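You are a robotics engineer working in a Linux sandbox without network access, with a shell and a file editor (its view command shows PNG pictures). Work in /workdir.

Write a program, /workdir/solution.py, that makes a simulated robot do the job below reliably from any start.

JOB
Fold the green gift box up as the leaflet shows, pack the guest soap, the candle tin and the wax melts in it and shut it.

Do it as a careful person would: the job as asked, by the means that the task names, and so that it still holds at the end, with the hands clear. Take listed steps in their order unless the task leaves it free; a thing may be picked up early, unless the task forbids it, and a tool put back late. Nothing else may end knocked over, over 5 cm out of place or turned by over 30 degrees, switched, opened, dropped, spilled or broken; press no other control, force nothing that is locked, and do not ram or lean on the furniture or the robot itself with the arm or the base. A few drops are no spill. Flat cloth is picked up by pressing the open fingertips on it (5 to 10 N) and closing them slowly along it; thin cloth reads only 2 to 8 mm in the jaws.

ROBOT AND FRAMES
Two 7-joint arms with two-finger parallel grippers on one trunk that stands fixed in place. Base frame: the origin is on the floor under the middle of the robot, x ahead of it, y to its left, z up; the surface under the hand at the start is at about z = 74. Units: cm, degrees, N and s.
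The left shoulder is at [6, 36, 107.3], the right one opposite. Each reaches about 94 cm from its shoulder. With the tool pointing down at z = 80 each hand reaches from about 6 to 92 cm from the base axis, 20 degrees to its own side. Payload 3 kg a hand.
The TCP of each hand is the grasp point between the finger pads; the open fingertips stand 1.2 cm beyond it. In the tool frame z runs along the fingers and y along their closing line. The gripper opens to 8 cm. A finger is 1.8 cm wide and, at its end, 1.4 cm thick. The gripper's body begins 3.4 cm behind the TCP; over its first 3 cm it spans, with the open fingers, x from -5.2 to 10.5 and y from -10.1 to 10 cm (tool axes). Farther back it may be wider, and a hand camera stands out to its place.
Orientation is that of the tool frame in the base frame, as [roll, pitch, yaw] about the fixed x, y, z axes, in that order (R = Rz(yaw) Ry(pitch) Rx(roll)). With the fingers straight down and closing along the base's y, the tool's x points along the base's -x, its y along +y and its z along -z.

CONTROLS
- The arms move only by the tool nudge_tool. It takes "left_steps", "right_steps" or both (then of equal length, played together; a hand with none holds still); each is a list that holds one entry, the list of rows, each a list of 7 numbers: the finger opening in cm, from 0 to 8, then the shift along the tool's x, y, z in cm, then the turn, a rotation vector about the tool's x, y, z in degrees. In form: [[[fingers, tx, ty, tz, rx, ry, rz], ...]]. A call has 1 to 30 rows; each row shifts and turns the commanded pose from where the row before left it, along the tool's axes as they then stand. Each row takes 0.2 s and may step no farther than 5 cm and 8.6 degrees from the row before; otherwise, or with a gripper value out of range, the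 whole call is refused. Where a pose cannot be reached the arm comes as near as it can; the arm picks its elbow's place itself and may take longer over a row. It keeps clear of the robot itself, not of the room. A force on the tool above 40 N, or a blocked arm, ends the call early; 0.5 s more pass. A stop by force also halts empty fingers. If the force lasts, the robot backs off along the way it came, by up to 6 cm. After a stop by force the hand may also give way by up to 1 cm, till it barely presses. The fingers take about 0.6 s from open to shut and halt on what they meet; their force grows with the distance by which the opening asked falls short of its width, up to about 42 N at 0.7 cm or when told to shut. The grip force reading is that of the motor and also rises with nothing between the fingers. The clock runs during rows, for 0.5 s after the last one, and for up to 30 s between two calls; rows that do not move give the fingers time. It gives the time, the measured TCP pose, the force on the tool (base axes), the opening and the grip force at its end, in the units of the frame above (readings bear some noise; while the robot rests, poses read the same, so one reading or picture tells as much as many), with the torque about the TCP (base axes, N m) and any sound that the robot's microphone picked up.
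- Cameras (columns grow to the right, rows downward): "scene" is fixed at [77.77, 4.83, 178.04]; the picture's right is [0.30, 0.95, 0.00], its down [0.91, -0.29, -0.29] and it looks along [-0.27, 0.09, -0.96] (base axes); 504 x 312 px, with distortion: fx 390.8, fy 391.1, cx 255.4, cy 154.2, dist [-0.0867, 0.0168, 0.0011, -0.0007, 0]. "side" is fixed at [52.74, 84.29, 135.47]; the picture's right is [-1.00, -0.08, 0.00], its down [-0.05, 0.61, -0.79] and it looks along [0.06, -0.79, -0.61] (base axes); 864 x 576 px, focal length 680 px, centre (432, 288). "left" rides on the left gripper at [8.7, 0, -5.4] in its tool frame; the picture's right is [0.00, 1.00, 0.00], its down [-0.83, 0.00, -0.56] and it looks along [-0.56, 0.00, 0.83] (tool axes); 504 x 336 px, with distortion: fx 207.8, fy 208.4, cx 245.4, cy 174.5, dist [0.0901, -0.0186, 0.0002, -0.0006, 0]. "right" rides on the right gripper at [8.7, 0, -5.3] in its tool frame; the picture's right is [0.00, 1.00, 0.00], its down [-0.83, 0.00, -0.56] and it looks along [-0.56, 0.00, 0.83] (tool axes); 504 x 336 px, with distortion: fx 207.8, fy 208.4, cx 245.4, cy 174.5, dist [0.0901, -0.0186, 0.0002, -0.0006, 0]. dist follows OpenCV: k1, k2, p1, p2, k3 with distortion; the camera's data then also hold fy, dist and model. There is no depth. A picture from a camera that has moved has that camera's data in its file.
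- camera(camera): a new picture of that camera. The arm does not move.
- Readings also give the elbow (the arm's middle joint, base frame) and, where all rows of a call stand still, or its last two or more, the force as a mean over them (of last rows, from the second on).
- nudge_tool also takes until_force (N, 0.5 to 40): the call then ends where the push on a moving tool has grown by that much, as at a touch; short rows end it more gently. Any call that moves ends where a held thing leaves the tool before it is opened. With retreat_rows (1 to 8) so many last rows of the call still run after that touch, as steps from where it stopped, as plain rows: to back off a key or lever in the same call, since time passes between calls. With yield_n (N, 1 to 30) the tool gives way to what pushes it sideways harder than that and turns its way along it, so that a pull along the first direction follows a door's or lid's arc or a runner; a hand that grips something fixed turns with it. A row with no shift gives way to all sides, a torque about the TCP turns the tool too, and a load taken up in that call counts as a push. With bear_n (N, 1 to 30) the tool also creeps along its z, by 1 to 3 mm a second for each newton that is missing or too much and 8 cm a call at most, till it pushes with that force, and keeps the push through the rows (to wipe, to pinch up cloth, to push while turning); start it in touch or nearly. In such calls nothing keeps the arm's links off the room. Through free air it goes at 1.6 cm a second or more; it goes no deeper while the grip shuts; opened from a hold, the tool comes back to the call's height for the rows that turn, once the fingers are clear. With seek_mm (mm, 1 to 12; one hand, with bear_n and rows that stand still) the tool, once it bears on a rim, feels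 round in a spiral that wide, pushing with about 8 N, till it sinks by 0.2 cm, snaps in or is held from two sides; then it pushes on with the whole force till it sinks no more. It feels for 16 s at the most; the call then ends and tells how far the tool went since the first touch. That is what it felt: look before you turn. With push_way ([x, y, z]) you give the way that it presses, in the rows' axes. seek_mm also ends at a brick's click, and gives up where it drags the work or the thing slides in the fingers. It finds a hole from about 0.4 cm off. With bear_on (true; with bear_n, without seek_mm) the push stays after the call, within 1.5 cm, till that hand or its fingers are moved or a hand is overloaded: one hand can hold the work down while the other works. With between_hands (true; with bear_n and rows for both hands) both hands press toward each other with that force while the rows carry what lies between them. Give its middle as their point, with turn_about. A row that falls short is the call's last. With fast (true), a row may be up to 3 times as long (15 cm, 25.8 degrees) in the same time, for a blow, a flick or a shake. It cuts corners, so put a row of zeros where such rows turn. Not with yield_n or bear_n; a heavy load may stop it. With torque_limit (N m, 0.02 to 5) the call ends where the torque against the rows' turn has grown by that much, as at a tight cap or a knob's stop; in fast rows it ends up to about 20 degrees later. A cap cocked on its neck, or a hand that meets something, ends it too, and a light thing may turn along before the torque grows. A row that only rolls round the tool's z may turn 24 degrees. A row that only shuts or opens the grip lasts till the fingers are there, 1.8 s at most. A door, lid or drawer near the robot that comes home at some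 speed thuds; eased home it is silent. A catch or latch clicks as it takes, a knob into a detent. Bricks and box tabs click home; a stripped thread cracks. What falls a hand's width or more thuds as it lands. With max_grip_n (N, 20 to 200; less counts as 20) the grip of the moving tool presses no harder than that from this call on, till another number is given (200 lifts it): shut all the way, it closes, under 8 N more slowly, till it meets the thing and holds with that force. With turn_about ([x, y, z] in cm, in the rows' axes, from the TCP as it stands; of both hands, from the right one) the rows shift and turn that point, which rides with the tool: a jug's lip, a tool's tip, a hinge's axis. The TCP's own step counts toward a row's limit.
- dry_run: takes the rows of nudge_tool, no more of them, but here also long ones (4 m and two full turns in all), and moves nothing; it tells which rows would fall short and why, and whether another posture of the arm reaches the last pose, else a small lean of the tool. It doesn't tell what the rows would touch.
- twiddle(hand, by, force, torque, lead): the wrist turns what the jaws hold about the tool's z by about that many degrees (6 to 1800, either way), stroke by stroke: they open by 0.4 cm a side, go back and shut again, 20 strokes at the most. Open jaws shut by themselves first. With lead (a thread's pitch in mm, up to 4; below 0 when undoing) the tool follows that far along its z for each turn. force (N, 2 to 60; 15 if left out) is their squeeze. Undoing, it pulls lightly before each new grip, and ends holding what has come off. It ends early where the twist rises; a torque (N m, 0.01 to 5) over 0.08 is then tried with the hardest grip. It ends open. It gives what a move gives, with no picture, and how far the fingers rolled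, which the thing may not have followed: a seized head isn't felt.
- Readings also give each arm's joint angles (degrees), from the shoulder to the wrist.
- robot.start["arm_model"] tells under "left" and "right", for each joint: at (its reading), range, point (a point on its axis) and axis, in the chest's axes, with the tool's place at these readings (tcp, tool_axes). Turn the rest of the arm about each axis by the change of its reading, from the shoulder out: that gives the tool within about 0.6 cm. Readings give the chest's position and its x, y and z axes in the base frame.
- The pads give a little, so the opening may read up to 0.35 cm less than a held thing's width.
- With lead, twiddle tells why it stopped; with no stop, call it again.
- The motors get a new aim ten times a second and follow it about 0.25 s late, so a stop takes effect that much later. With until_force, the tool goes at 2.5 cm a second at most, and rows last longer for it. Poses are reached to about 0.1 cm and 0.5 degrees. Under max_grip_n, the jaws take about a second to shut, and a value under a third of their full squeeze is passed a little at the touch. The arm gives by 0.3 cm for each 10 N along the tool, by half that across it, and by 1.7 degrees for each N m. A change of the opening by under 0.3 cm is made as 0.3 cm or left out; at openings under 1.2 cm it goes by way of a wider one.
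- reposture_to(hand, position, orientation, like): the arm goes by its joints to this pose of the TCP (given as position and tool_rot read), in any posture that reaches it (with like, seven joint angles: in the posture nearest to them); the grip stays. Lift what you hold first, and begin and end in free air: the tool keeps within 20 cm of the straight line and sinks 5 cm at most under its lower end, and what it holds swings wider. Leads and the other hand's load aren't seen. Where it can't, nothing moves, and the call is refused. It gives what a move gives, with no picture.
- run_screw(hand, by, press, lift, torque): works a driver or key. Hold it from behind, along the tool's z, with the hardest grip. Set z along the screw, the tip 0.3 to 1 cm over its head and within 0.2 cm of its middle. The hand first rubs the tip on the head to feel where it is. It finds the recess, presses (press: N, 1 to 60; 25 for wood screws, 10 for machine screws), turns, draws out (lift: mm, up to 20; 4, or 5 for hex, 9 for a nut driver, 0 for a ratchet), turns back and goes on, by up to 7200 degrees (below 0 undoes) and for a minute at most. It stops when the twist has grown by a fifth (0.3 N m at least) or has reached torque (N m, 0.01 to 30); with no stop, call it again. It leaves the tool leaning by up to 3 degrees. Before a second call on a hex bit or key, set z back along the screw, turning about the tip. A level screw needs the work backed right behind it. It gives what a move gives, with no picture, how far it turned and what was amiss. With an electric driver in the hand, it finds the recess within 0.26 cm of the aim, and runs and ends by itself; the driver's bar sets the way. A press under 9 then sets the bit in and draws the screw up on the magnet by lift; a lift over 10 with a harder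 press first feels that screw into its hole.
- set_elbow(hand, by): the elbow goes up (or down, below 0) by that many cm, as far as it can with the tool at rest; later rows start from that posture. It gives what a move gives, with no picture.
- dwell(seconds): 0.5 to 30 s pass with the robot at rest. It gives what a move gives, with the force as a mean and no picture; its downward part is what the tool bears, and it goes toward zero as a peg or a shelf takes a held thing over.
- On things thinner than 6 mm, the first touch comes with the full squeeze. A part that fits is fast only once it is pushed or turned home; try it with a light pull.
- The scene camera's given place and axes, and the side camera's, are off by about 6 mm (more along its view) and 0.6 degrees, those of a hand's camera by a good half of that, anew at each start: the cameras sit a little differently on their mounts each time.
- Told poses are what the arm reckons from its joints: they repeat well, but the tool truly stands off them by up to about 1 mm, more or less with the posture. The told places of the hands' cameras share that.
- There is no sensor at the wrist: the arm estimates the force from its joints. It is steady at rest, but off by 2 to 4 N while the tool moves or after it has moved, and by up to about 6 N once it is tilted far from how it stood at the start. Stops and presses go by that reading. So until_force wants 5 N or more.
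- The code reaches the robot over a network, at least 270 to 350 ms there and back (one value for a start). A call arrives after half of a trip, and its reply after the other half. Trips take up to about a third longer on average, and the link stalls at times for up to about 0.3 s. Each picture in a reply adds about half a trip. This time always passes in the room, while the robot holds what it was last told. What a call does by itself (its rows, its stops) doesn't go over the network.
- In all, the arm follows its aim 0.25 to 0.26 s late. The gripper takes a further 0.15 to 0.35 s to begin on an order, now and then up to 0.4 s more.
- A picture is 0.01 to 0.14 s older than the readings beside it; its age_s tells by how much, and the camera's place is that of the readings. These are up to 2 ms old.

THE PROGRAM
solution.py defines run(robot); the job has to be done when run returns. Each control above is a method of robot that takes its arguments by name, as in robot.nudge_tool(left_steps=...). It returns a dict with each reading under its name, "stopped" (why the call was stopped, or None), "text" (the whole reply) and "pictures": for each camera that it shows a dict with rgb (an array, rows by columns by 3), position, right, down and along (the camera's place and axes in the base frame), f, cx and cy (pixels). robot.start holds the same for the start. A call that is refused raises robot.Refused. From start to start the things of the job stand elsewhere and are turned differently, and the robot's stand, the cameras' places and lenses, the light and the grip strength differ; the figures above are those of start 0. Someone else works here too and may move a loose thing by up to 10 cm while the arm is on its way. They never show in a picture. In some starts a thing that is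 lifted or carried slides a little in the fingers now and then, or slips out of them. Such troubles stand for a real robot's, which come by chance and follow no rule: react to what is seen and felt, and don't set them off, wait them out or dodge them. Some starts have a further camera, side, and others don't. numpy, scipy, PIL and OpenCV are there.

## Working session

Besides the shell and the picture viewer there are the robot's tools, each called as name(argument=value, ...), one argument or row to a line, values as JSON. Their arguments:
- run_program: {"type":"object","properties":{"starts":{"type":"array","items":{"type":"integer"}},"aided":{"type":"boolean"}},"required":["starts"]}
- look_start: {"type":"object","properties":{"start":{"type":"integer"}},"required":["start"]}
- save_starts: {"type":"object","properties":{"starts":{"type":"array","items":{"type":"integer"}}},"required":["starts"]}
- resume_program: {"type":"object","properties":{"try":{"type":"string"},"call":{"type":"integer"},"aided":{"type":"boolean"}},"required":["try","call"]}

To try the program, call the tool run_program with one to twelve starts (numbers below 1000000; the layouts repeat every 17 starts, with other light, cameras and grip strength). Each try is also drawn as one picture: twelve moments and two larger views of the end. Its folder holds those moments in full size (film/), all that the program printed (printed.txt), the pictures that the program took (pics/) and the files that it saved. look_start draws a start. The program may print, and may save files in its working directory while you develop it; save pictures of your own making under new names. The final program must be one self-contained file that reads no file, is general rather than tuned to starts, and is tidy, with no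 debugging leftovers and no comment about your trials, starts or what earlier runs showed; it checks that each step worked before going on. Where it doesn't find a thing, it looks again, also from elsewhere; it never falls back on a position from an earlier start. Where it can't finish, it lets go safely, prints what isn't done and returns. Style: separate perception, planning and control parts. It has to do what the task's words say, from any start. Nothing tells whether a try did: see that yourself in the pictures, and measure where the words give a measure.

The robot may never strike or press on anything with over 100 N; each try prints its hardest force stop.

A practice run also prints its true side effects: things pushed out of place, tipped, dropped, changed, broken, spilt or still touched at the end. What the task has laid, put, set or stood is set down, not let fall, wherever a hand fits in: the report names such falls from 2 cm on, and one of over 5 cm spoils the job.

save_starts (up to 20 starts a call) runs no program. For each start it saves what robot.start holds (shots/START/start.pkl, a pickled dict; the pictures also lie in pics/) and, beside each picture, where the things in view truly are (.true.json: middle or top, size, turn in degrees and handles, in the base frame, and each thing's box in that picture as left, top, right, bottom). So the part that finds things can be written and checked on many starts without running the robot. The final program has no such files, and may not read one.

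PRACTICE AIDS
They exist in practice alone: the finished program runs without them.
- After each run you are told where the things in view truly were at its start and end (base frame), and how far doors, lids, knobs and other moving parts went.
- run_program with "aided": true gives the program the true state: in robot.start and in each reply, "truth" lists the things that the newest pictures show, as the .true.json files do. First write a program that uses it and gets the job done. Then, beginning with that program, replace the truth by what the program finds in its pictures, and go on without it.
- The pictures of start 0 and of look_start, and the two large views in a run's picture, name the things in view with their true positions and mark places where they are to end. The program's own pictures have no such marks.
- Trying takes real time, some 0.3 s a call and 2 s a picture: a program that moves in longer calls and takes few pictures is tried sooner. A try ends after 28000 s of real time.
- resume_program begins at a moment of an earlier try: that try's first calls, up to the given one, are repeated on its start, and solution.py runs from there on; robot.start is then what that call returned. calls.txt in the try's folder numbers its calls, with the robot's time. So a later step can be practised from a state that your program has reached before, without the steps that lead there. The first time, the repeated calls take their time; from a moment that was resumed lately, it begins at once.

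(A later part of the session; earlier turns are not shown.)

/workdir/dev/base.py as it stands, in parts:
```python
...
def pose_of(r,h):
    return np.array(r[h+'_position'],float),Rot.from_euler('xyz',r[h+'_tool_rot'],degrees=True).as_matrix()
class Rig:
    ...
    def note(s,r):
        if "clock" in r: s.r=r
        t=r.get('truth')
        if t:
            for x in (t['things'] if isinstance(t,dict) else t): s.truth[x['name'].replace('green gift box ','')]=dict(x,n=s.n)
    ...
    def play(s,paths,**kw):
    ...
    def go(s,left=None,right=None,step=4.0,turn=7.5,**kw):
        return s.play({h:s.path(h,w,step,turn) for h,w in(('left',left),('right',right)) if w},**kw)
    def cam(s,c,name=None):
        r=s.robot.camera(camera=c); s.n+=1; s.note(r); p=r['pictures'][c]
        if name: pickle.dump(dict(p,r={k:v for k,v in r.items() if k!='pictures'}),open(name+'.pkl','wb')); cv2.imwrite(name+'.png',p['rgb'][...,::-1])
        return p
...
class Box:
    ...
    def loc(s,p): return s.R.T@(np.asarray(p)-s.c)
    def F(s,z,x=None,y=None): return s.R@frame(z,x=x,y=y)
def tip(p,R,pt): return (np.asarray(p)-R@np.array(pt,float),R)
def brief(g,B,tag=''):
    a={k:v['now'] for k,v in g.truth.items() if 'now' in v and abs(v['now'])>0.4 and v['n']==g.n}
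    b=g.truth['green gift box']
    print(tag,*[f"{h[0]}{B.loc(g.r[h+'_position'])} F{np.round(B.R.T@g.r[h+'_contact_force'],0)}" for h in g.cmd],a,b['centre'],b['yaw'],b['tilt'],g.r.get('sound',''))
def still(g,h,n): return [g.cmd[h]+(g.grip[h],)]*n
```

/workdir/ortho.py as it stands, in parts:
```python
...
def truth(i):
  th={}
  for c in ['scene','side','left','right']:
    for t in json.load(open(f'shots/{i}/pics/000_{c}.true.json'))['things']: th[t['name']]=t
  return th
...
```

run_program(
  starts=[6],
  aided=true,
)

```text
start 6: the program ran to its end; ended at 40 s after 21 calls; force stops 0; side effects: gift set is still touched; picture: runs/005_start6/film.png
truly, at the start (base frame, cm): green gift box middle [58.0, -5.0, 74.1], turned -2.0 degrees; guest soap middle [44.0, -22.3, 75.1], turned -26.0 degrees; green gift box inside top [58.0, -4.8, 74.3], turned -2.0 degrees; candle tin middle [64.4, -35.8, 75.1], turned -15.0 degrees; wax melts middle [46.7, -32.6, 75.0], turned 111.0 degrees; green gift box back wall middle [58.5, 6.2, 74.1], turned to -0.0 degrees (shut 90.0, open 0.0); green gift box right back ear middle [69.1, 5.7, 74.1], turned to 0.0 degrees (shut 90.0, open 0.0); green gift box right side middle [68.7, -5.4, 74.1], turned to -0.0 degrees (shut 90.0, open 0.0); green gift box lid middle [58.9, 16.8, 74.1], turned to 0.0 degrees (shut 90.0, open 0.0); green gift box left back ear middle [47.8, 6.6, 74.1], turned to 0.0 degrees (shut 90.0, open 0.0); green gift box right lid wing middle [68.6, 16.7, 74.1], turned to 0.0 degrees (shut 90.0, open 0.0); green gift box left side middle [47.4, -4.5, 74.1], turned to -0.0 degrees (shut 90.0, open 0.0); green gift box left lid wing middle [49.3, 17.6, 74.1], turned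 to 0.0 degrees (shut 90.0, open 0.0); green gift box front wall middle [57.5, -16.2, 74.1], turned to -0.0 degrees (shut 90.0, open 0.0); gift box leaflet middle [89.5, 11.9, 87.3], turned -103.0 degrees; green gift box right front ear middle [68.2, -16.7, 74.1], turned to -0.0 degrees (shut 90.0, open 0.0)
truly, at the end (base frame, cm): green gift box middle [58.2, -4.8, 74.1], turned -3.0 degrees; guest soap middle [44.0, -22.3, 75.1], turned -26.0 degrees; green gift box inside top [58.2, -4.6, 74.3], turned -3.0 degrees; candle tin middle [64.4, -35.8, 75.1], turned -15.0 degrees; wax melts middle [46.7, -32.6, 75.0], turned 111.0 degrees; green gift box front wall middle [57.7, -16.0, 74.2], turned to 0.0 degrees (shut 90.0, open 0.0); green gift box wall top middle [57.6, -18.8, 74.2], turned to -0.0 degrees (shut 90.0, open 0.0); green gift box left side middle [47.6, -4.3, 74.2], turned to 0.5 degrees (shut 90.0, open 0.0); green gift box left back ear middle [48.1, 6.8, 74.2], turned to 0.0 degrees (shut 90.0, open 0.0); green gift box inner wall middle [57.5, -21.6, 74.2], turned to -0.0 degrees (shut 90.0, open 0.0); green gift box right front ear middle [68.4, -16.5, 74.2], turned to 0.0 degrees (shut 90.0, open 0.0); green gift box left front ear middle [47.1, -15.6, 74.2], turned to 0.0 degrees (shut 90.0, open 0.0); green gift box right side middle [68.9, -5.3, 74.2], turned to 0.0 degrees (shut 90.0, open 0.0); green gift box back wall middle [58.7, 6.3, 74.1], turned to 0.0 degrees (shut 90.0, open 0.0); green gift box left lid wing middle [49.6, 17.8, 74.2], turned to 0.0 degrees (shut 90.0, open 0.0); green gift box right back ear middle [69.4, 5.8, 74.2], turned to 0.0 degrees (shut 90.0, open 0.0)
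truly, parts that move: green gift box back wall turns from 90 (shut) to 0 (open) degrees: -0 at the start, -0 to -0 on the way, 0 at the end; green gift box right back ear turns from 90 (shut) to 0 (open) degrees: 0 at the start, 0 to 0 on the way, 0 at the end; green gift box right side turns from 90 (shut) to 0 (open) degrees: -0 at the start, -0 to -0 on the way, 0 at the end; green gift box lid turns from 90 (shut) to 0 (open) degrees: 0 at the start, 0 to 0 on the way, 0 at the end; green gift box left back ear turns from 90 (shut) to 0 (open) degrees: 0 at the start, 0 to 0 on the way, 0 at the end; green gift box right lid wing turns from 90 (shut) to 0 (open) degrees: 0 at the start, 0 to 0 on the way, 0 at the end; green gift box left side turns from 90 (shut) to 0 (open) degrees: -0 at the start, -0 to 5 on the way, 0.5 at the end; green gift box left lid wing turns from 90 (shut) to 0 (open) degrees: 0 at the start, 0 to 0 on the way, 0 at the end
11 -5.83  1.68] F[-5. -3. 19.] {} [58.1, -4.9, 74.1] -2.0 0 
clock: 6.5
left_position: [42.99, 0.55, 76.01]
left_tool_rot: [179.8, -0.1, 88.2]
left_contact_force: [0.1, -0.1, 0.6]
left_mean force: [0.04, -0.09, 0.58]
left_torque: [-0.14, 0.02, 0.06]
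left_grip_width: 0.0
left_grip_force: 25.9
left_joint angles: [30.1, 30.4, 11.2, 131.9, -18.2, 18.9, -34.7]
lef
 l[-15.19   4.95   1.35] F[ 0. -0.  1.] r[ 0.12 -5.83  1.68] F[-6. -3. 20.] {} [58.1, -4.9, 74.1] -2.0 0 
-14.6 l[-14.65   5.     1.38] F[-0.  0.  1.] r[ 0.12 -5.83  1.68] F[-5. -3. 20.] {} [58.1, -4.9, 74.1] -2.0 0 
-14.5 l[-14.48   4.99   1.33] F[-0.  0.  1.] r[ 0.12 -5.83  1.68] F[-5. -3. 20.] {} [58.1, -4.9, 74.1] -2.0 0 
-14.4 l[-14.42   5.01   1.35] F[-0.  0.  1.] r[ 0.12 -5.82  1.68] F[-5. -3. 19.] {} [58.1, -4.9, 74.1] -2.0 0 
-14.3 l[-14.29   4.99   1.27] F[-1.  0.  1.] r[ 0.12 -5.82  1.68] F[-5. -3. 20.] {} [58.1, -4.9, 74.1] -2.0 0 
-14.2 l[-14.26   5.     1.27] F[-2.  0.  1.] r[ 0.13 -5.82  1.68] F[-5. -3. 19.] {} [58.1, -4.9, 74.1] -2.0 0 
3 l[-14.23   5.03   1.58] F[-2.  2.  0.] r[ 0.15 -5.81  1.68] F[-5. -2. 20.] {'left side': 3.4} [58.2, -4.9, 74.1] -2.0 0 
6 l[-14.2    5.02   1.74] F[-2.  1. -1.] r[ 0.15 -5.81  1.68] F[-4. -2. 19.] {'left side': 5.0} [58.2, -4.9, 74.1] -2.0 0 
10 l[-14.06   5.02   2.18] F[0. 0. 1.] r[ 0.18 -5.79  1.68] F[-3. -2. 18.] {'left side': 0.5} [58.2, -4.8, 74.1] -3.0 0 
15 l[-14.03   5.     2.64] F[-0.  1.  0.] r[ 0.18 -5.79  1.68] F[-3. -3. 19.] {'left side': 0.5} [58.2, -4.8, 74.1] -3.0 0 
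20 l[-13.84   4.98   3.06] F[-0.  1. -0.] r[ 0.18 -5.79  1.68] F[-3. -3. 19.] {'left side': 0.5} [58.2, -4.8, 74.1] -3.0 0 
30 l[-13.57   5.     3.84] F[-1.  1. -1.] r[ 0.18 -5.79  1.68] F[-3. -3. 19.] {'left side': 0.5} [58.2, -4.8, 74.1] -3.0 0 
40 l[-13.01   5.02   4.49] F[-2.  2. -1.] r[ 0.18 -5.78  1.68] F[-3. -3. 19.] {'left side': 0.5} [58.2, -4.8, 74.1] -3.0 0 
50 l[-12.36   4.99   5.19] F[-1.  1.  0.] r[ 0.18 -5.78  1.68] F[-3. -3. 19.] {'left side': 0.5} [58.2, -4.8, 74.1] -3.0 0 
60 l[-11.62   4.98   5.66] F[-1.  1.  0.] r[ 0.19 -5.78  1.68] F[-3. -2. 19.] {'left side': 0.5} [58.2, -4.8, 74.1] -3.0 0 
 l[-16.97   4.95   5.68] F[-0.  1.  0.] r[ 0.19 -5.78  1.68] F[-3. -2. 19.] {'left side': 0.5} [58.2, -4.8, 74.1] -3.0 0 
 l[-16.95   4.96   5.66] F[-0.  1.  0.] r[ 0.2  -5.77  1.68] F[-3. -2. 19.] {'left side': 0.5} [58.2, -4.8, 74.1] -3.0 0 
 l[-16.95   4.96   5.66] F[-0.  1. -0.] r[ 0.2  -5.76  1.68] F[-3. -2. 19.] {'left side': 0.5} [58.2, -4.8, 74.1] -3.0 0
```

```bash
cd /workdir; cat > dev/e1.py <<'E'
def run(robot):
    g=Rig(robot); B=Box(g)
    RR=B.F([0,0.3,-1],x=[0,-1,0]); RL=B.F([0,0,-1],x=[0,1,0])
    V=6
    g.go(left=[(B.p(-17,V,15),RL,0),(B.p(-15.2,V,2),RL,0)],right=[(B.p(2,-6,15),RR,7),(B.p(2,-6,2.),RR,7)])
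    r=g.play({'right':still(g,'right',8)},bear_n=20,bear_on=True); brief(g,B)
    z=1.33
    g.go(left=[(B.p(-15.0,V,z),RL,0)]);  brief(g,B)
    g.go(left=[(B.p(-14.2,V,z),RL,0)],step=.2); brief(g,B)
    for a in (6,12,20,30):
        c,s=np.cos(np.radians(a)),np.sin(np.radians(a))
        g.go(left=[(B.p(-14.15+5*(1-c),V,z+5*s),RL,0)],step=.3); brief(g,B,a)
    def back():
        p=B.loc(g.cmd['left'][0]); g.go(left=[(B.p(-15.5,V,p[2]),RL,0)],step=1); brief(g,B,'  rel')
    back()
    g.go(left=[(B.p(-15.5,V,z),RL,0),(B.p(-12.5,V,z),RL,0)],step=.5); brief(g,B,'low')
    g.go(left=[(B.p(-12.5,V,4.5),RL,0)],step=.5); brief(g,B,'up')
    for u in (-11.5,-9.7,-8.5,-7.5,-6.5):
        g.go(left=[(B.p(u,V,4.5),RL,0)],step=.5); brief(g,B,u); 
        g.go(left=[(B.p(-13,V,4.5),RL,0)],step=1); brief(g,B,'  rel')
    for i in range(3):
        g.n+=1;g.note(robot.dwell(seconds=5)); brief(g,B)
E
cat dev/base.py dev/e1.py > solution.py
```

```text
(no output)
```

run_program(
  starts=[6],
  aided=true,
)

```text
start 6: the program ran to its end; ended at 61 s after 24 calls; force stops 0; side effects: gift set is still touched; picture: runs/006_start6/film.png
truly, at the start (base frame, cm): green gift box middle [58.0, -5.0, 74.1], turned -2.0 degrees; guest soap middle [44.0, -22.3, 75.1], turned -26.0 degrees; green gift box inside top [58.0, -4.8, 74.3], turned -2.0 degrees; candle tin middle [64.4, -35.8, 75.1], turned -15.0 degrees; wax melts middle [46.7, -32.6, 75.0], turned 111.0 degrees; green gift box back wall middle [58.5, 6.2, 74.1], turned to -0.0 degrees (shut 90.0, open 0.0); green gift box right back ear middle [69.1, 5.7, 74.1], turned to 0.0 degrees (shut 90.0, open 0.0); green gift box right side middle [68.7, -5.4, 74.1], turned to -0.0 degrees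 (shut 90.0, open 0.0); green gift box lid middle [58.9, 16.8, 74.1], turned to 0.0 degrees (shut 90.0, open 0.0); green gift box left back ear middle [47.8, 6.6, 74.1], turned to 0.0 degrees (shut 90.0, open 0.0); green gift box right lid wing middle [68.6, 16.7, 74.1], turned to 0.0 degrees (shut 90.0, open 0.0); green gift box left side middle [47.4, -4.5, 74.1], turned to -0.0 degrees (shut 90.0, open 0.0); green gift box left lid wing middle [49.3, 17.6, 74.1], turned to 0.0 degrees (shut 90.0, open 0.0); green gift box front wall middle [57.5, -16.2, 74.1], turned to -0.0 degrees (shut 90.0, open 0.0); gift box leaflet middle [89.5, 11.9, 87.3], turned -103.0 degrees; green gift box right front ear middle [68.2, -16.7, 74.1], turned to -0.0 degrees (shut 90.0, open 0.0)
truly, at the end (base frame, cm): green gift box middle [59.0, -5.1, 74.1], turned -5.0 degrees; guest soap middle [44.0, -22.3, 75.1], turned -26.0 degrees; green gift box inside top [59.0, -4.9, 74.3], turned -5.0 degrees; candle tin middle [64.4, -35.8, 75.1], turned -15.0 degrees; wax melts middle [46.7, -32.6, 75.0], turned 111.0 degrees; green gift box front wall middle [57.9, -16.2, 74.2], turned to 0.0 degrees (shut 90.0, open 0.0); green gift box left side middle [48.4, -4.1, 74.2], turned to 1.9 degrees (shut 90.0, open 0.0); green gift box left back ear middle [49.5, 7.0, 74.2], turned to 0.1 degrees (shut 90.0, open 0.0); green gift box wall top middle [57.7, -19.1, 74.2], turned to -0.0 degrees (shut 90.0, open 0.0); green gift box right front ear middle [68.5, -17.3, 74.2], turned to 0.0 degrees (shut 90.0, open 0.0); green gift box right side middle [69.6, -6.1, 74.2], turned to 0.0 degrees (shut 90.0, open 0.0); green gift box inner wall middle [57.4, -21.8, 74.2], turned to -0.0 degrees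 (shut 90.0, open 0.0); green gift box left front ear middle [47.3, -15.3, 74.2], turned to 0.0 degrees (shut 90.0, open 0.0); green gift box back wall middle [60.1, 6.0, 74.1], turned to 0.0 degrees (shut 90.0, open 0.0); green gift box left lid wing middle [51.5, 17.9, 74.2], turned to 0.0 degrees (shut 90.0, open 0.0); green gift box right back ear middle [70.7, 5.0, 74.2], turned to 0.0 degrees (shut 90.0, open 0.0)
truly, parts that move: green gift box back wall turns from 90 (shut) to 0 (open) degrees: -0 at the start, -0 to -0 on the way, 0 at the end; green gift box right back ear turns from 90 (shut) to 0 (open) degrees: 0 at the start, 0 to 0 on the way, 0 at the end; green gift box right side turns from 90 (shut) to 0 (open) degrees: -0 at the start, -0 to -0 on the way, 0 at the end; green gift box lid turns from 90 (shut) to 0 (open) degrees: 0 at the start, 0 to 0 on the way, -0 at the end; green gift box left back ear turns from 90 (shut) to 0 (open) degrees: 0 at the start, 0 to 0.1 on the way, 0.1 at the end; green gift box right lid wing turns from 90 (shut) to 0 (open) degrees: 0 at the start, 0 to 0 on the way, 0 at the end; green gift box left side turns from 90 (shut) to 0 (open) degrees: -0 at the start, -0 to 4.2 on the way, 1.9 at the end; green gift box left lid wing turns from 90 (shut) to 0 (open) degrees: 0 at the start, 0 to 0 on the way, 0 at the end
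  1.32] F[-2. -1.  2.] r[ 2.12 -5.75  1.72] F[-4. -4. 19.] {} [58.1, -4.9, 74.1] -2.0 0 
6 l[-14.21   6.05   1.78] F[-2. -1. -2.] r[ 2.14 -5.73  1.72] F[-3. -3. 19.] {'left side': 4.2} [58.2, -4.9, 74.1] -3.0 0 
12 l[-14.04   6.02   2.42] F[-1. -0.  1.] r[ 2.2  -5.73  1.71] F[-2. -2. 19.] {} [58.2, -4.8, 74.1] -3.0 0 
20 l[-13.83   6.03   2.99] F[-1. -1.  0.] r[ 2.2  -5.72  1.71] F[-2. -2. 19.] {} [58.2, -4.8, 74.1] -3.0 0 
30 l[-13.53   5.96   3.78] F[-0. -1.  0.] r[ 2.2  -5.72  1.71] F[-2. -2. 19.] {} [58.2, -4.8, 74.1] -3.0 0 
  rel l[-15.5    5.95   3.82] F[ 1. -0.  1.] r[ 2.2  -5.72  1.71] F[-2. -2. 19.] {} [58.2, -4.8, 74.1] -3.0 0 
low l[-12.99   6.22   1.29] F[-14.   6.   5.] r[ 2.49 -5.85  1.72] F[ 4. -3. 19.] {} [59.0, -5.2, 74.1] -5.0 0 
up l[-12.48   6.03   4.53] F[-2.  1. -0.] r[ 2.51 -5.85  1.72] F[ 3. -3. 20.] {'left side': 1.9} [59.1, -5.2, 74.1] -6.0 0 
-11.5 l[-11.53   6.     4.38] F[-2.  0.  1.] r[ 2.51 -5.85  1.72] F[ 3. -3. 19.] {'left side': 1.9} [59.1, -5.2, 74.1] -6.0 0 
  rel l[-13.     6.06   4.47] F[-0.  1.  1.] r[ 2.51 -5.84  1.72] F[ 4. -3. 19.] {'left side': 1.9} [59.1, -5.2, 74.1] -6.0 0 
-9.7 l[-9.74  5.97  4.46] F[-1.  0.  1.] r[ 2.51 -5.84  1.72] F[ 3. -3. 21.] {'left side': 1.9} [59.1, -5.1, 74.1] -6.0 0 
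  rel l[-13.08   6.01   4.5 ] F[-1.  0.  0.] r[ 2.5  -5.84  1.72] F[ 4. -3. 19.] {'left side': 1.9} [59.1, -5.1, 74.1] -6.0 0 
-8.5 l[-8.53  5.97  4.47] F[-2.  1.  1.] r[ 2.49 -5.83  1.72] F[ 3. -3. 20.] {'left side': 1.9} [59.0, -5.1, 74.1] -6.0 0 
  rel l[-13.04   5.98   4.43] F[-2. -1. -0.] r[ 2.49 -5.83  1.72] F[ 4. -3. 19.] {'left side': 1.9} [59.0, -5.1, 74.1] -6.0 0 
-7.5 l[-7.5   5.96  4.37] F[-1.  0.  1.] r[ 2.49 -5.82  1.72] F[ 3. -3. 20.] {'left side': 1.9} [59.0, -5.1, 74.1] -6.0 0 
  rel l[-13.02   5.99   4.43] F[1. 1. 1.] r[ 2.48 -5.82  1.72] F[ 4. -2. 19.] {'left side': 1.9} [59.0, -5.1, 74.1] -6.0 0 
-6.5 l[-6.6   6.02  4.49] F[-1.  0.  1.] r[ 2.48 -5.82  1.72] F[ 3. -3. 19.] {'left side': 1.9} [59.0, -5.1, 74.1] -6.0 0 
  rel l[-13.13   6.01   4.41] F[-1.  1.  1.] r[ 2.48 -5.81  1.72] F[ 3. -3. 19.] {'left side': 1.9} [59.0, -5.1, 74.1] -6.0 0 
 l[-13.11   6.01   4.41] F[-1.  1.  1.] r[ 2.47 -5.8   1.72] F[ 3. -2. 20.] {'left side': 1.9} [59.0, -5.1, 74.1] -5.0 0 
 l[-13.12   6.01   4.41] F[-1.  1.  1.] r[ 2.47 -5.8   1.72] F[ 3. -2. 20.] {'left side': 1.9} [59.0, -5.1, 74.1] -5.0 0 
 l[-13.12   6.01   4.41] F[-1.  1.  1.] r[ 2.46 -5.78  1.74] F[ 3. -2. 20.] {'left side': 1.9} [59.0, -5.1, 74.1] -5.0 0
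```

```bash
cd /workdir; cat >> dev/base.py <<'E'
import builtins
_log=open('log.txt','w')
def print(*a,**k): builtins.print(*a,**k,file=_log,flush=True)
E
cat > last.sh <<'E'
d=runs/$(ls runs|tail -${1:-1}|head -1); echo $d; cat $d/log.txt; tail -15 $d/printed.txt
E
cat > dev/e1.py <<'E'
def run(robot):
    g=Rig(robot); B=Box(g)
    RR=B.F([0,0.6,-1],x=[0,-1,0]); RL=B.F([0,0,-1],x=[0,1,0])
    V=5
    g.go(left=[(B.p(-17,V,15),RL,0),(B.p(-15.2,V,2),RL,0)],right=[(B.p(2,-4,15),RR,7),(B.p(2,-4,2.),RR,7)])
    r=g.play({'right':still(g,'right',8)},bear_n=25,bear_on=True); brief(g,B)
    z=1.33
    g.go(left=[(B.p(-15.0,V,z),RL,0)]);  brief(g,B)
    way=[(B.p(-14.1,V,z),RL,0)]
    for a in (5,10,15,20,25,30):
        c,s=np.cos(np.radians(a)),np.sin(np.radians(a))
        way.append((B.p(-14.1+a/100+5*(1-c),V,z+5*s),RL,0))
    g.go(left=way,step=.3); brief(g,B,a)
    def back():
        p=B.loc(g.cmd['left'][0]); g.go(left=[(B.p(-15.5,V,p[2]),RL,0)],step=1); brief(g,B,'  rel')
    for u in (-12.5,-11.5,-10.5,-9.5,-8.5,-7.5,-6.5):
        g.go(left=[(B.p(u,V,3.7),RL,0)],step=.5); brief(g,B,u)
        if u>-12:
            g.go(left=[(B.p(u-3.,V,3.7),RL,0)],step=1); brief(g,B,'  rel')
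    for i in range(2):
        g.n+=1;g.note(robot.dwell(seconds=5)); brief(g,B)
E
cat dev/base.py dev/e1.py > solution.py
```

```text
(no output)
```

run_program(
  starts=[6],
  aided=true,
)

```text
start 6: the program ran to its end; ended at 49 s after 19 calls; force stops 0; side effects: gift set is still touched; picture: runs/007_start6/film.png
truly, at the start (base frame, cm): green gift box middle [58.0, -5.0, 74.1], turned -2.0 degrees; guest soap middle [44.0, -22.3, 75.1], turned -26.0 degrees; green gift box inside top [58.0, -4.8, 74.3], turned -2.0 degrees; candle tin middle [64.4, -35.8, 75.1], turned -15.0 degrees; wax melts middle [46.7, -32.6, 75.0], turned 111.0 degrees; green gift box back wall middle [58.5, 6.2, 74.1], turned to -0.0 degrees (shut 90.0, open 0.0); green gift box right back ear middle [69.1, 5.7, 74.1], turned to 0.0 degrees (shut 90.0, open 0.0); green gift box right side middle [68.7, -5.4, 74.1], turned to -0.0 degrees (shut 90.0, open 0.0); green gift box lid middle [58.9, 16.8, 74.1], turned to 0.0 degrees (shut 90.0, open 0.0); green gift box left back ear middle [47.8, 6.6, 74.1], turned to 0.0 degrees (shut 90.0, open 0.0); green gift box right lid wing middle [68.6, 16.7, 74.1], turned to 0.0 degrees (shut 90.0, open 0.0); green gift box left side middle [47.4, -4.5, 74.1], turned to -0.0 degrees (shut 90.0, open 0.0); green gift box left lid wing middle [49.3, 17.6, 74.1], turned to 0.0 degrees (shut 90.0, open 0.0); green gift box front wall middle [57.5, -16.2, 74.1], turned to -0.0 degrees (shut 90.0, open 0.0); gift box leaflet middle [89.5, 11.9, 87.3], turned -103.0 degrees; green gift box right front ear middle [68.2, -16.7, 74.1], turned to -0.0 degrees (shut 90.0, open 0.0)
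truly, at the end (base frame, cm): green gift box middle [58.3, -4.6, 74.1], turned -3.0 degrees; guest soap middle [44.0, -22.3, 75.1], turned -26.0 degrees; green gift box inside top [58.3, -4.4, 74.3], turned -3.0 degrees; candle tin middle [64.4, -35.8, 75.1], turned -15.0 degrees; wax melts middle [46.7, -32.6, 75.0], turned 111.0 degrees; green gift box left side middle [47.6, -4.1, 74.2], turned to 0.0 degrees (shut 90.0, open 0.0); green gift box left back ear middle [48.2, 7.0, 74.2], turned to 0.0 degrees (shut 90.0, open 0.0); green gift box front wall middle [57.8, -15.7, 74.2], turned to 0.0 degrees (shut 90.0, open 0.0); green gift box right side middle [69.0, -5.1, 74.2], turned to 0.0 degrees (shut 90.0, open 0.0); green gift box wall top middle [57.7, -18.6, 74.2], turned to -0.0 degrees (shut 90.0, open 0.0); green gift box right front ear middle [68.4, -16.3, 74.2], turned to 0.0 degrees (shut 90.0, open 0.0); green gift box back wall middle [58.8, 6.6, 74.1], turned to 0.0 degrees (shut 90.0, open 0.0); green gift box inner wall middle [57.5, -21.4, 74.2], turned to -0.0 degrees (shut 90.0, open 0.0); green gift box left front ear middle [47.2, -15.3, 74.2], turned to 0.0 degrees (shut 90.0, open 0.0); green gift box right back ear middle [69.4, 6.1, 74.2], turned to 0.0 degrees (shut 90.0, open 0.0); green gift box left lid wing middle [49.7, 18.0, 74.2], turned to 0.0 degrees (shut 90.0, open 0.0)
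truly, parts that move: green gift box back wall turns from 90 (shut) to 0 (open) degrees: -0 at the start, -0 to -0 on the way, 0 at the end; green gift box right back ear turns from 90 (shut) to 0 (open) degrees: 0 at the start, 0 to 0 on the way, 0 at the end; green gift box right side turns from 90 (shut) to 0 (open) degrees: -0 at the start, -0 to -0 on the way, 0 at the end; green gift box lid turns from 90 (shut) to 0 (open) degrees: 0 at the start, 0 to 0 on the way, 0 at the end; green gift box left back ear turns from 90 (shut) to 0 (open) degrees: 0 at the start, 0 to 0 on the way, 0 at the end; green gift box right lid wing turns from 90 (shut) to 0 (open) degrees: 0 at the start, 0 to 0 on the way, 0 at the end; green gift box left side turns from 90 (shut) to 0 (open) degrees: -0 at the start, -0 to -0 on the way, 0 at the end; green gift box left lid wing turns from 90 (shut) to 0 (open) degrees: 0 at the start, 0 to 0 on the way, 0 at the end
```

```bash
cd /workdir; sh last.sh
```

```text
runs/007_start6
 l[-15.19   4.99   2.01] F[-0.  0.  0.] r[ 2.24 -3.67  1.79] F[-4. -8. 24.] {} [58.2, -4.8, 74.1] -2.0 0 
 l[-15.01   4.97   1.37] F[-0. -0.  1.] r[ 2.24 -3.67  1.79] F[-4. -8. 24.] {} [58.2, -4.8, 74.1] -2.0 0 
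30 l[-13.16   4.97   3.86] F[-0.  0.  0.] r[ 2.32 -3.58  1.79] F[-2. -6. 26.] {} [58.3, -4.7, 74.1] -3.0 0 
-12.5 l[-12.49   4.97   3.71] F[-2.  0.  1.] r[ 2.32 -3.57  1.79] F[-2. -7. 25.] {} [58.3, -4.7, 74.1] -3.0 0 
-11.5 l[-11.53   4.95   3.72] F[-2.  1.  1.] r[ 2.32 -3.57  1.79] F[-1. -6. 25.] {} [58.3, -4.6, 74.1] -3.0 0 
  rel l[-14.52   5.     3.74] F[0. 0. 1.] r[ 2.32 -3.57  1.79] F[-1. -6. 25.] {} [58.3, -4.6, 74.1] -3.0 0 
-10.5 l[-10.48   4.95   3.75] F[-2.  2.  0.] r[ 2.32 -3.56  1.79] F[-1. -6. 25.] {} [58.3, -4.6, 74.1] -3.0 0 
  rel l[-13.54   5.     3.76] F[-2.  1. -0.] r[ 2.32 -3.55  1.79] F[-1. -6. 25.] {} [58.3, -4.6, 74.1] -3.0 0 
-9.5 l[-9.49  5.01  3.71] F[-2.  1. -0.] r[ 2.32 -3.55  1.79] F[-1. -6. 26.] {} [58.3, -4.6, 74.1] -3.0 0 
  rel l[-12.54   4.96   3.76] F[-1.  1.  1.] r[ 2.32 -3.54  1.79] F[-1. -5. 25.] {} [58.3, -4.6, 74.1] -3.0 0 
-8.5 l[-8.55  5.    3.71] F[-1.  0.  1.] r[ 2.32 -3.54  1.79] F[-2. -6. 26.] {} [58.3, -4.6, 74.1] -3.0 0 
  rel l[-11.56   5.     3.68] F[-0.  1.  0.] r[ 2.32 -3.53  1.79] F[-1. -5. 25.] {} [58.3, -4.6, 74.1] -3.0 0 
-7.5 l[-7.54  4.94  3.73] F[-1.  0.  1.] r[ 2.32 -3.53  1.79] F[-1. -5. 25.] {} [58.3, -4.6, 74.1] -3.0 0 
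  rel l[-10.57   4.97   3.7 ] F[-2. -0.  0.] r[ 2.33 -3.53  1.8 ] F[-2. -5. 25.] {} [58.3, -4.6, 74.1] -3.0 0 
-6.5 l[-6.59  5.01  3.67] F[-1.  0.  0.] r[ 2.33 -3.53  1.8 ] F[-2. -5. 26.] {} [58.3, -4.6, 74.1] -3.0 0 
  rel l[-9.61  4.97  3.72] F[-1.  1.  1.] r[ 2.33 -3.52  1.8 ] F[-1. -5. 25.] {} [58.3, -4.6, 74.1] -3.0 0 
 l[-9.61  4.98  3.7 ] F[-1.  1.  1.] r[ 2.34 -3.51  1.8 ] F[-2. -5. 25.] {} [58.3, -4.6, 74.1] -3.0 0 
 l[-9.61  4.98  3.7 ] F[-1.  1.  0.] r[ 2.34 -3.5   1.8 ] F[-2. -4. 25.] {} [58.3, -4.6, 74.1] -3.0 0 
```

```bash
cd /workdir; cat > dev/e1.py <<'E'
def run(robot):
    g=Rig(robot); B=Box(g)
    RR=B.F([0,0.4,-1],x=[0,-1,0]); RL=B.F([0.09,0,-1],x=[0,1,0])
    print(B.R.T@RL)
    V=5; PT=[0,-4*np.sign((B.R.T@RL)[0,1]),1.2]
    T=lambda u,z:tip(B.p(u,V,z),RL,PT)+(8,)
    def br(t): brief(g,B,'%s pad%s'%(t,B.loc(pose_of(g.r,'left')[0]+pose_of(g.r,'left')[1]@PT)))
    g.go(left=[T(-14,12),T(-14,1)],right=[(B.p(2,-5,15),RR,7),(B.p(2,-5,2.),RR,7)])
    r=g.play({'right':still(g,'right',8)},bear_n=20,bear_on=True); br('')
    g.go(left=[T(-14,-.5)],step=.2,until_force=5); br('touch')
    z=B.loc(pose_of(g.r,'left')[0]+pose_of(g.r,'left')[1]@PT)[2]
    way=[T(-12.7,z)]
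    g.go(left=way,step=.3); br('push')
    way=[]
    for a in (5,10,15,20,25,30):
        c,s=np.cos(np.radians(a)),np.sin(np.radians(a))
        way.append(T(-12.7+a/100+5*(1-c),z+5*s))
    g.go(left=way,step=.5); br(a)
    if g.truth['left side']['now']<10: return
    for u in (-10.5,-9.5,-8.3,-7.2,-6,-5,-4):
        g.go(left=[T(u,2.4)],step=.5); br(u)
        g.go(left=[T(u-3,2.4)],step=1); br('  rel')
    for i in range(2):
        g.n+=1;g.note(robot.dwell(seconds=5)); br('')
E
cat dev/base.py dev/e1.py > solution.py
```

```text
(no output)
```

run_program(
  starts=[6],
  aided=true,
)

```text
start 6: the program ran to its end; ended at 13 s after 5 calls; force stops 0; side effects: gift set is still touched; picture: runs/008_start6/film.png
truly, at the start (base frame, cm): green gift box middle [58.0, -5.0, 74.1], turned -2.0 degrees; guest soap middle [44.0, -22.3, 75.1], turned -26.0 degrees; green gift box inside top [58.0, -4.8, 74.3], turned -2.0 degrees; candle tin middle [64.4, -35.8, 75.1], turned -15.0 degrees; wax melts middle [46.7, -32.6, 75.0], turned 111.0 degrees; green gift box back wall middle [58.5, 6.2, 74.1], turned to -0.0 degrees (shut 90.0, open 0.0); green gift box right back ear middle [69.1, 5.7, 74.1], turned to 0.0 degrees (shut 90.0, open 0.0); green gift box right side middle [68.7, -5.4, 74.1], turned to -0.0 degrees (shut 90.0, open 0.0); green gift box lid middle [58.9, 16.8, 74.1], turned to 0.0 degrees (shut 90.0, open 0.0); green gift box left back ear middle [47.8, 6.6, 74.1], turned to 0.0 degrees (shut 90.0, open 0.0); green gift box right lid wing middle [68.6, 16.7, 74.1], turned to 0.0 degrees (shut 90.0, open 0.0); green gift box left side middle [47.4, -4.5, 74.1], turned to -0.0 degrees (shut 90.0, open 0.0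); green gift box left lid wing middle [49.3, 17.6, 74.1], turned to 0.0 degrees (shut 90.0, open 0.0); green gift box front wall middle [57.5, -16.2, 74.1], turned to -0.0 degrees (shut 90.0, open 0.0); gift box leaflet middle [89.5, 11.9, 87.3], turned -103.0 degrees; green gift box right front ear middle [68.2, -16.7, 74.1], turned to -0.0 degrees (shut 90.0, open 0.0)
truly, at the end (base frame, cm): green gift box middle [58.3, -4.8, 74.1], turned -3.0 degrees; guest soap middle [44.0, -22.3, 75.1], turned -26.0 degrees; green gift box inside top [58.3, -4.6, 74.3], turned -3.0 degrees; candle tin middle [64.4, -35.8, 75.1], turned -15.0 degrees; wax melts middle [46.7, -32.6, 75.0], turned 111.0 degrees; green gift box left side middle [47.6, -4.3, 74.2], turned to 0.9 degrees (shut 90.0, open 0.0); green gift box front wall middle [57.7, -15.9, 74.2], turned to 0.0 degrees (shut 90.0, open 0.0); green gift box left back ear middle [48.2, 6.9, 74.2], turned to 0.0 degrees (shut 90.0, open 0.0); green gift box wall top middle [57.6, -18.8, 74.2], turned to -0.0 degrees (shut 90.0, open 0.0); green gift box right side middle [68.9, -5.3, 74.2], turned to 0.0 degrees (shut 90.0, open 0.0); green gift box right front ear middle [68.4, -16.5, 74.2], turned to 0.0 degrees (shut 90.0, open 0.0); green gift box back wall middle [58.8, 6.4, 74.1], turned to 0.0 degrees (shut 90.0, open 0.0); green gift box inner wall middle [57.5, -21.6, 74.2], turned to -0.0 degrees (shut 90.0, open 0.0); green gift box left front ear middle [47.1, -15.5, 74.2], turned to 0.0 degrees (shut 90.0, open 0.0); green gift box left lid wing middle [49.7, 17.8, 74.2], turned to 0.0 degrees (shut 90.0, open 0.0); green gift box right back ear middle [69.5, 5.8, 74.2], turned to 0.0 degrees (shut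 90.0, open 0.0)
truly, parts that move: green gift box back wall turns from 90 (shut) to 0 (open) degrees: -0 at the start, -0 to -0 on the way, 0 at the end; green gift box right back ear turns from 90 (shut) to 0 (open) degrees: 0 at the start, 0 to 0 on the way, 0 at the end; green gift box right side turns from 90 (shut) to 0 (open) degrees: -0 at the start, -0 to -0 on the way, 0 at the end; green gift box lid turns from 90 (shut) to 0 (open) degrees: 0 at the start, 0 to 0 on the way, 0 at the end; green gift box left back ear turns from 90 (shut) to 0 (open) degrees: 0 at the start, 0 to 0 on the way, 0 at the end; green gift box right lid wing turns from 90 (shut) to 0 (open) degrees: 0 at the start, 0 to 0 on the way, 0 at the end; green gift box left side turns from 90 (shut) to 0 (open) degrees: -0 at the start, -0 to 0.9 on the way, 0.9 at the end; green gift box left lid wing turns from 90 (shut) to 0 (open) degrees: 0 at the start, 0 to 0 on the way, 0 at the end
```

```bash
cd /workdir; sh last.sh
```

```text
runs/008_start6
[[ 0.    1.    0.09]
 [ 1.    0.    0.  ]
 [ 0.    0.09 -1.  ]]
 pad[-13.98   5.     1.  ] l[-10.11   5.     2.56] F[-0.  1.  1.] r[ 2.2  -4.81  1.75] F[-5. -5. 19.] {} [58.1, -4.9, 74.1] -2.0 0 
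STOP stopped in row 6 (left hand): the force on the tool changed by as much as was asked; the commanded pose now lies on the row's line, as far along as the tool got
touch pad[-14.06   4.93   0.22] l[-10.19   4.94   1.78] F[-0.  0.  1.] r[ 2.2  -4.81  1.75] F[-5. -5. 19.] {} [58.1, -4.8, 74.1] -2.0 0 
push pad[-12.82   5.08   0.17] l[-8.94  5.07  1.71] F[-6.  2.  2.] r[ 2.24 -4.76  1.76] F[-2. -3. 17.] {} [58.2, -4.8, 74.1] -3.0 0 
30 pad[-11.68   5.05   2.64] l[-7.8   5.05  4.19] F[-3. -0.  1.] r[ 2.27 -4.73  1.76] F[-1. -2. 20.] {'left side': 0.9} [58.3, -4.8, 74.1] -3.0 0 
```

```bash
cd /workdir; cat > dev/e1.py <<'E'
def run(robot):
    g=Rig(robot); B=Box(g)
    RR=B.F([0,0.4,-1],x=[0,-1,0]); RL=B.F([0.06,0,-1],x=[0,1,0])
    V=5; PT=[0,-4*np.sign((B.R.T@RL)[0,1]),1.2]
    T=lambda u,z:tip(B.p(u,V,z),RL,PT)+(8,)
    pad=lambda:B.loc(pose_of(g.r,'left')[0]+pose_of(g.r,'left')[1]@PT)
    def br(t): brief(g,B,'%s pad%s'%(t,pad()))
    g.go(left=[T(-14,12),T(-14,1)],right=[(B.p(2,-5,15),RR,7),(B.p(2,-5,2.),RR,7)])
    r=g.play({'right':still(g,'right',8)},bear_n=28,bear_on=True); br('')
    g.go(left=[T(-14,-.5)],step=.2,until_force=5); br('touch')
    z=pad()[2]-.08
    g.go(left=[T(-12.6,z)],step=.3); br('push'); g.cam('left','p0')
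    for i in range(1,12):
        h=.15*i
        g.go(left=[T(-12.6+.06*i+5-math.sqrt(25-h*h),z+h)],step=.5); br(i)
        if i in(2,5): g.cam('left','p%d'%i)
        if i>4 and g.truth['left side']['now']<2: break
    else:
      for u in (-10.5,-9.5,-8.3,-7.2,-6,-5,-4):
        g.go(left=[T(u,2.4)],step=.5); br(u)
        g.go(left=[T(u-3,2.4)],step=1); br('  rel')
E
cat dev/base.py dev/e1.py > solution.py
```

```text
(no output)
```

run_program(
  starts=[6],
  aided=true,
)

```text
start 6: the program ran to its end; ended at 19 s after 13 calls; force stops 0; side effects: gift set is still touched; picture: runs/009_start6/film.png
truly, at the start (base frame, cm): green gift box middle [58.0, -5.0, 74.1], turned -2.0 degrees; guest soap middle [44.0, -22.3, 75.1], turned -26.0 degrees; green gift box inside top [58.0, -4.8, 74.3], turned -2.0 degrees; candle tin middle [64.4, -35.8, 75.1], turned -15.0 degrees; wax melts middle [46.7, -32.6, 75.0], turned 111.0 degrees; green gift box back wall middle [58.5, 6.2, 74.1], turned to -0.0 degrees (shut 90.0, open 0.0); green gift box right back ear middle [69.1, 5.7, 74.1], turned to 0.0 degrees (shut 90.0, open 0.0); green gift box right side middle [68.7, -5.4, 74.1], turned to -0.0 degrees (shut 90.0, open 0.0); green gift box lid middle [58.9, 16.8, 74.1], turned to 0.0 degrees (shut 90.0, open 0.0); green gift box left back ear middle [47.8, 6.6, 74.1], turned to 0.0 degrees (shut 90.0, open 0.0); green gift box right lid wing middle [68.6, 16.7, 74.1], turned to 0.0 degrees (shut 90.0, open 0.0); green gift box left side middle [47.4, -4.5, 74.1], turned to -0.0 degrees (shut 90.0, open 0.0); green gift box left lid wing middle [49.3, 17.6, 74.1], turned to 0.0 degrees (shut 90.0, open 0.0); green gift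 box front wall middle [57.5, -16.2, 74.1], turned to -0.0 degrees (shut 90.0, open 0.0); gift box leaflet middle [89.5, 11.9, 87.3], turned -103.0 degrees; green gift box right front ear middle [68.2, -16.7, 74.1], turned to -0.0 degrees (shut 90.0, open 0.0)
truly, at the end (base frame, cm): green gift box middle [58.4, -4.7, 74.1], turned -3.0 degrees; guest soap middle [44.0, -22.3, 75.1], turned -26.0 degrees; green gift box inside top [58.4, -4.5, 74.3], turned -3.0 degrees; candle tin middle [64.4, -35.8, 75.1], turned -15.0 degrees; wax melts middle [46.7, -32.6, 75.0], turned 111.0 degrees; green gift box left side middle [47.8, -4.1, 74.2], turned to 0.8 degrees (shut 90.0, open 0.0); green gift box front wall middle [57.8, -15.8, 74.2], turned to 0.0 degrees (shut 90.0, open 0.0); green gift box left back ear middle [48.3, 7.0, 74.2], turned to 0.0 degrees (shut 90.0, open 0.0); green gift box wall top middle [57.7, -18.7, 74.2], turned to -0.0 degrees (shut 90.0, open 0.0); green gift box right side middle [69.1, -5.2, 74.2], turned to 0.0 degrees (shut 90.0, open 0.0); green gift box right front ear middle [68.5, -16.4, 74.2], turned to 0.0 degrees (shut 90.0, open 0.0); green gift box back wall middle [59.0, 6.5, 74.1], turned to 0.0 degrees (shut 90.0, open 0.0); green gift box inner wall middle [57.6, -21.5, 74.2], turned to -0.0 degrees (shut 90.0, open 0.0); green gift box left front ear middle [47.2, -15.4, 74.2], turned to 0.0 degrees (shut 90.0, open 0.0); green gift box left lid wing middle [49.9, 18.0, 74.2], turned to 0.0 degrees (shut 90.0, open 0.0); green gift box right back ear middle [69.6, 5.9, 74.2], turned to 0.0 degrees (shut 90.0, open 0.0)
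truly, parts that move: green gift box back wall turns from 90 (shut) to 0 (open) degrees: -0 at the start, -0 to -0 on the way, 0 at the end; green gift box right back ear turns from 90 (shut) to 0 (open) degrees: 0 at the start, 0 to 0 on the way, 0 at the end; green gift box right side turns from 90 (shut) to 0 (open) degrees: -0 at the start, -0 to -0 on the way, 0 at the end; green gift box lid turns from 90 (shut) to 0 (open) degrees: 0 at the start, 0 to 0 on the way, 0 at the end; green gift box left back ear turns from 90 (shut) to 0 (open) degrees: 0 at the start, 0 to 0 on the way, 0 at the end; green gift box right lid wing turns from 90 (shut) to 0 (open) degrees: 0 at the start, 0 to 0 on the way, 0 at the end; green gift box left side turns from 90 (shut) to 0 (open) degrees: -0 at the start, -0 to 5.1 on the way, 0.8 at the end; green gift box left lid wing turns from 90 (shut) to 0 (open) degrees: 0 at the start, 0 to 0 on the way, 0 at the end
```

```bash
cd /workdir; sh last.sh; cd runs/$(ls runs|tail -1); python3 -c "
import cv2,numpy as np
cv2.imwrite('/workdir/v/a.png',np.hstack([cv2.resize(cv2.imread(f'p{k}.png')[215:335,90:220],None,fx=3.5,fy=3.5,interpolation=cv2.INTER_CUBIC) for k in (0,2,5)]))"
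```

```text
runs/009_start6
 pad[-14.03   4.96   1.04] l[-10.11   4.96   2.47] F[-0.  1.  1.] r[ 2.21 -4.76  1.74] F[-6. -8. 25.] {} [58.2, -4.8, 74.1] -2.0 0 
STOP stopped in row 7 (left hand): the force on the tool changed by as much as was asked; the commanded pose now lies on the row's line, as far along as the tool got
touch pad[-13.99   4.91   0.12] l[-10.07   4.91   1.55] F[-0.  0.  1.] r[ 2.22 -4.74  1.74] F[-7. -9. 27.] {} [58.2, -4.8, 74.1] -2.0 0 
push pad[-12.85   5.06   0.13] l[-8.92  5.06  1.54] F[-8.  1.  5.] r[ 2.25 -4.71  1.74] F[-6. -8. 27.] {} [58.2, -4.8, 74.1] -2.0 0 
1 pad[-12.74   5.17   0.14] l[-8.82  5.17  1.57] F[-6.  1.  1.] r[ 2.31 -4.66  1.74] F[-4. -6. 26.] {} [58.3, -4.7, 74.1] -3.0 0 
2 pad[-12.72   5.17   0.22] l[-8.8   5.16  1.65] F[-8.  2. -0.] r[ 2.33 -4.66  1.74] F[-3. -6. 26.] {'left side': 1.0} [58.3, -4.7, 74.1] -3.0 0 
3 pad[-12.69   5.19   0.32] l[-8.77  5.18  1.75] F[-8.  2. -1.] r[ 2.34 -4.65  1.74] F[-3. -6. 26.] {'left side': 2.0} [58.3, -4.7, 74.1] -3.0 0 
4 pad[-12.59   5.24   0.45] l[-8.67  5.22  1.88] F[-8.  3. -1.] r[ 2.36 -4.63  1.75] F[-4. -6. 28.] {'left side': 3.6} [58.4, -4.7, 74.1] -3.0 0 
5 pad[-12.58   5.22   0.61] l[-8.66  5.2   2.04] F[-8.  3. -2.] r[ 2.37 -4.63  1.75] F[-3. -5. 27.] {'left side': 5.1} [58.4, -4.7, 74.1] -3.0 0 
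6 pad[-12.15   5.03   0.94] l[-8.23  5.03  2.39] F[-1.  1. -0.] r[ 2.37 -4.62  1.75] F[-3. -6. 28.] {'left side': 0.8} [58.4, -4.7, 74.1] -3.0 0 
```

View /workdir/v/a.png

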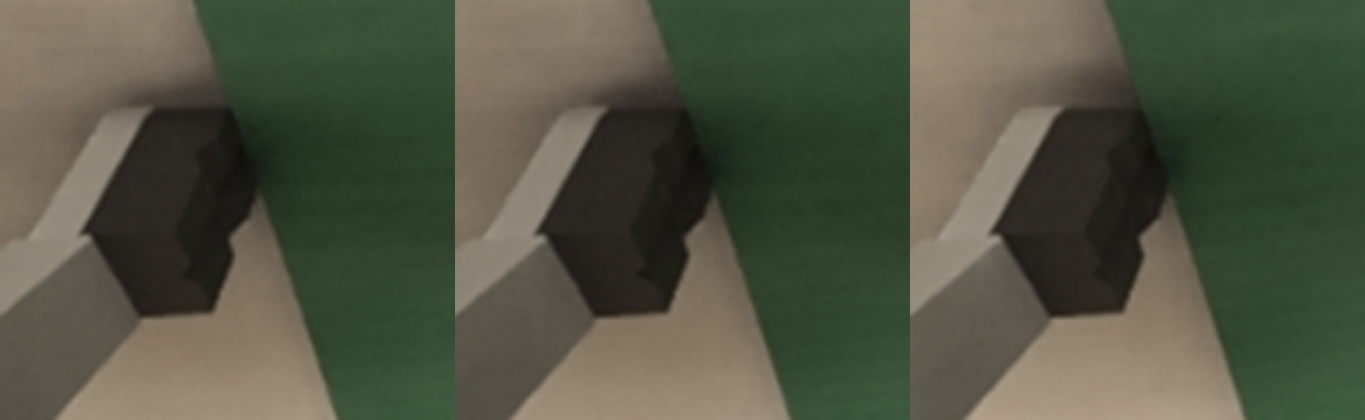

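```bash
cd /workdir; cat > dev/e1.py <<'E'
def run(robot):
    g=Rig(robot); B=Box(g)
    RR=B.F([0,0.5,-1],x=[0,-1,0]); RL=B.F([0.05,-.0,-1],x=[0,1,0])
    V=4; PT=[0,-4*np.sign((B.R.T@RL)[0,1]),1.2]
    T=lambda u,z:tip(B.p(u,V,z),RL,PT)+(8,)
    pad=lambda:B.loc(pose_of(g.r,'left')[0]+pose_of(g.r,'left')[1]@PT)
    def br(t): print(t,pad(),np.round(B.R.T@g.r['left_contact_force'],1),np.round(B.R.T@g.r['right_contact_force'],1),g.truth['left side']['now'],B.loc(g.truth['left side']['pivot']),g.truth['green gift box']['tilt'])
    g.go(left=[T(-14,12),T(-14,1)],right=[(B.p(0,-3,15),RR,7),(B.p(0,-3,2.),RR,7)])
    r=g.play({'right':still(g,'right',8)},bear_n=30,bear_on=True); br('')
    for k in range(3):
        e=B.loc(g.truth['left side']['pivot'])[0]-5
        g.go(left=[T(e-.8,pad()[2]),T(e-.8,.4)])
        g.go(left=[T(e-.8,-.5)],step=.2,until_force=5); br('touch')
        z=pad()[2]-.04
        g.go(left=[T(e+.75,z)],step=.3); br('push')
        best=0
        for i in range(1,12):
            h=.2*i
            g.go(left=[T(e+.75+.05*i+5-math.sqrt(25-h*h),z+h)],step=.5); br(i)
            a=g.truth['left side']['now']
            if a<best-1 or (i>3 and a<best+.3): break
            best=max(a,best)
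        else: break
    if g.truth['left side']['now']>15:
      for u in (-9.5,-8.3,-7.2,-6,-5,-4,-3):
        g.go(left=[T(u,2.4)],step=.5); br(u)
        g.go(left=[T(u-3,2.4)],step=1); br('  rel')
      g.n+=1;g.note(robot.dwell(seconds=10)); br('')
E
cat dev/base.py dev/e1.py > solution.py
```

```text
(no output)
```

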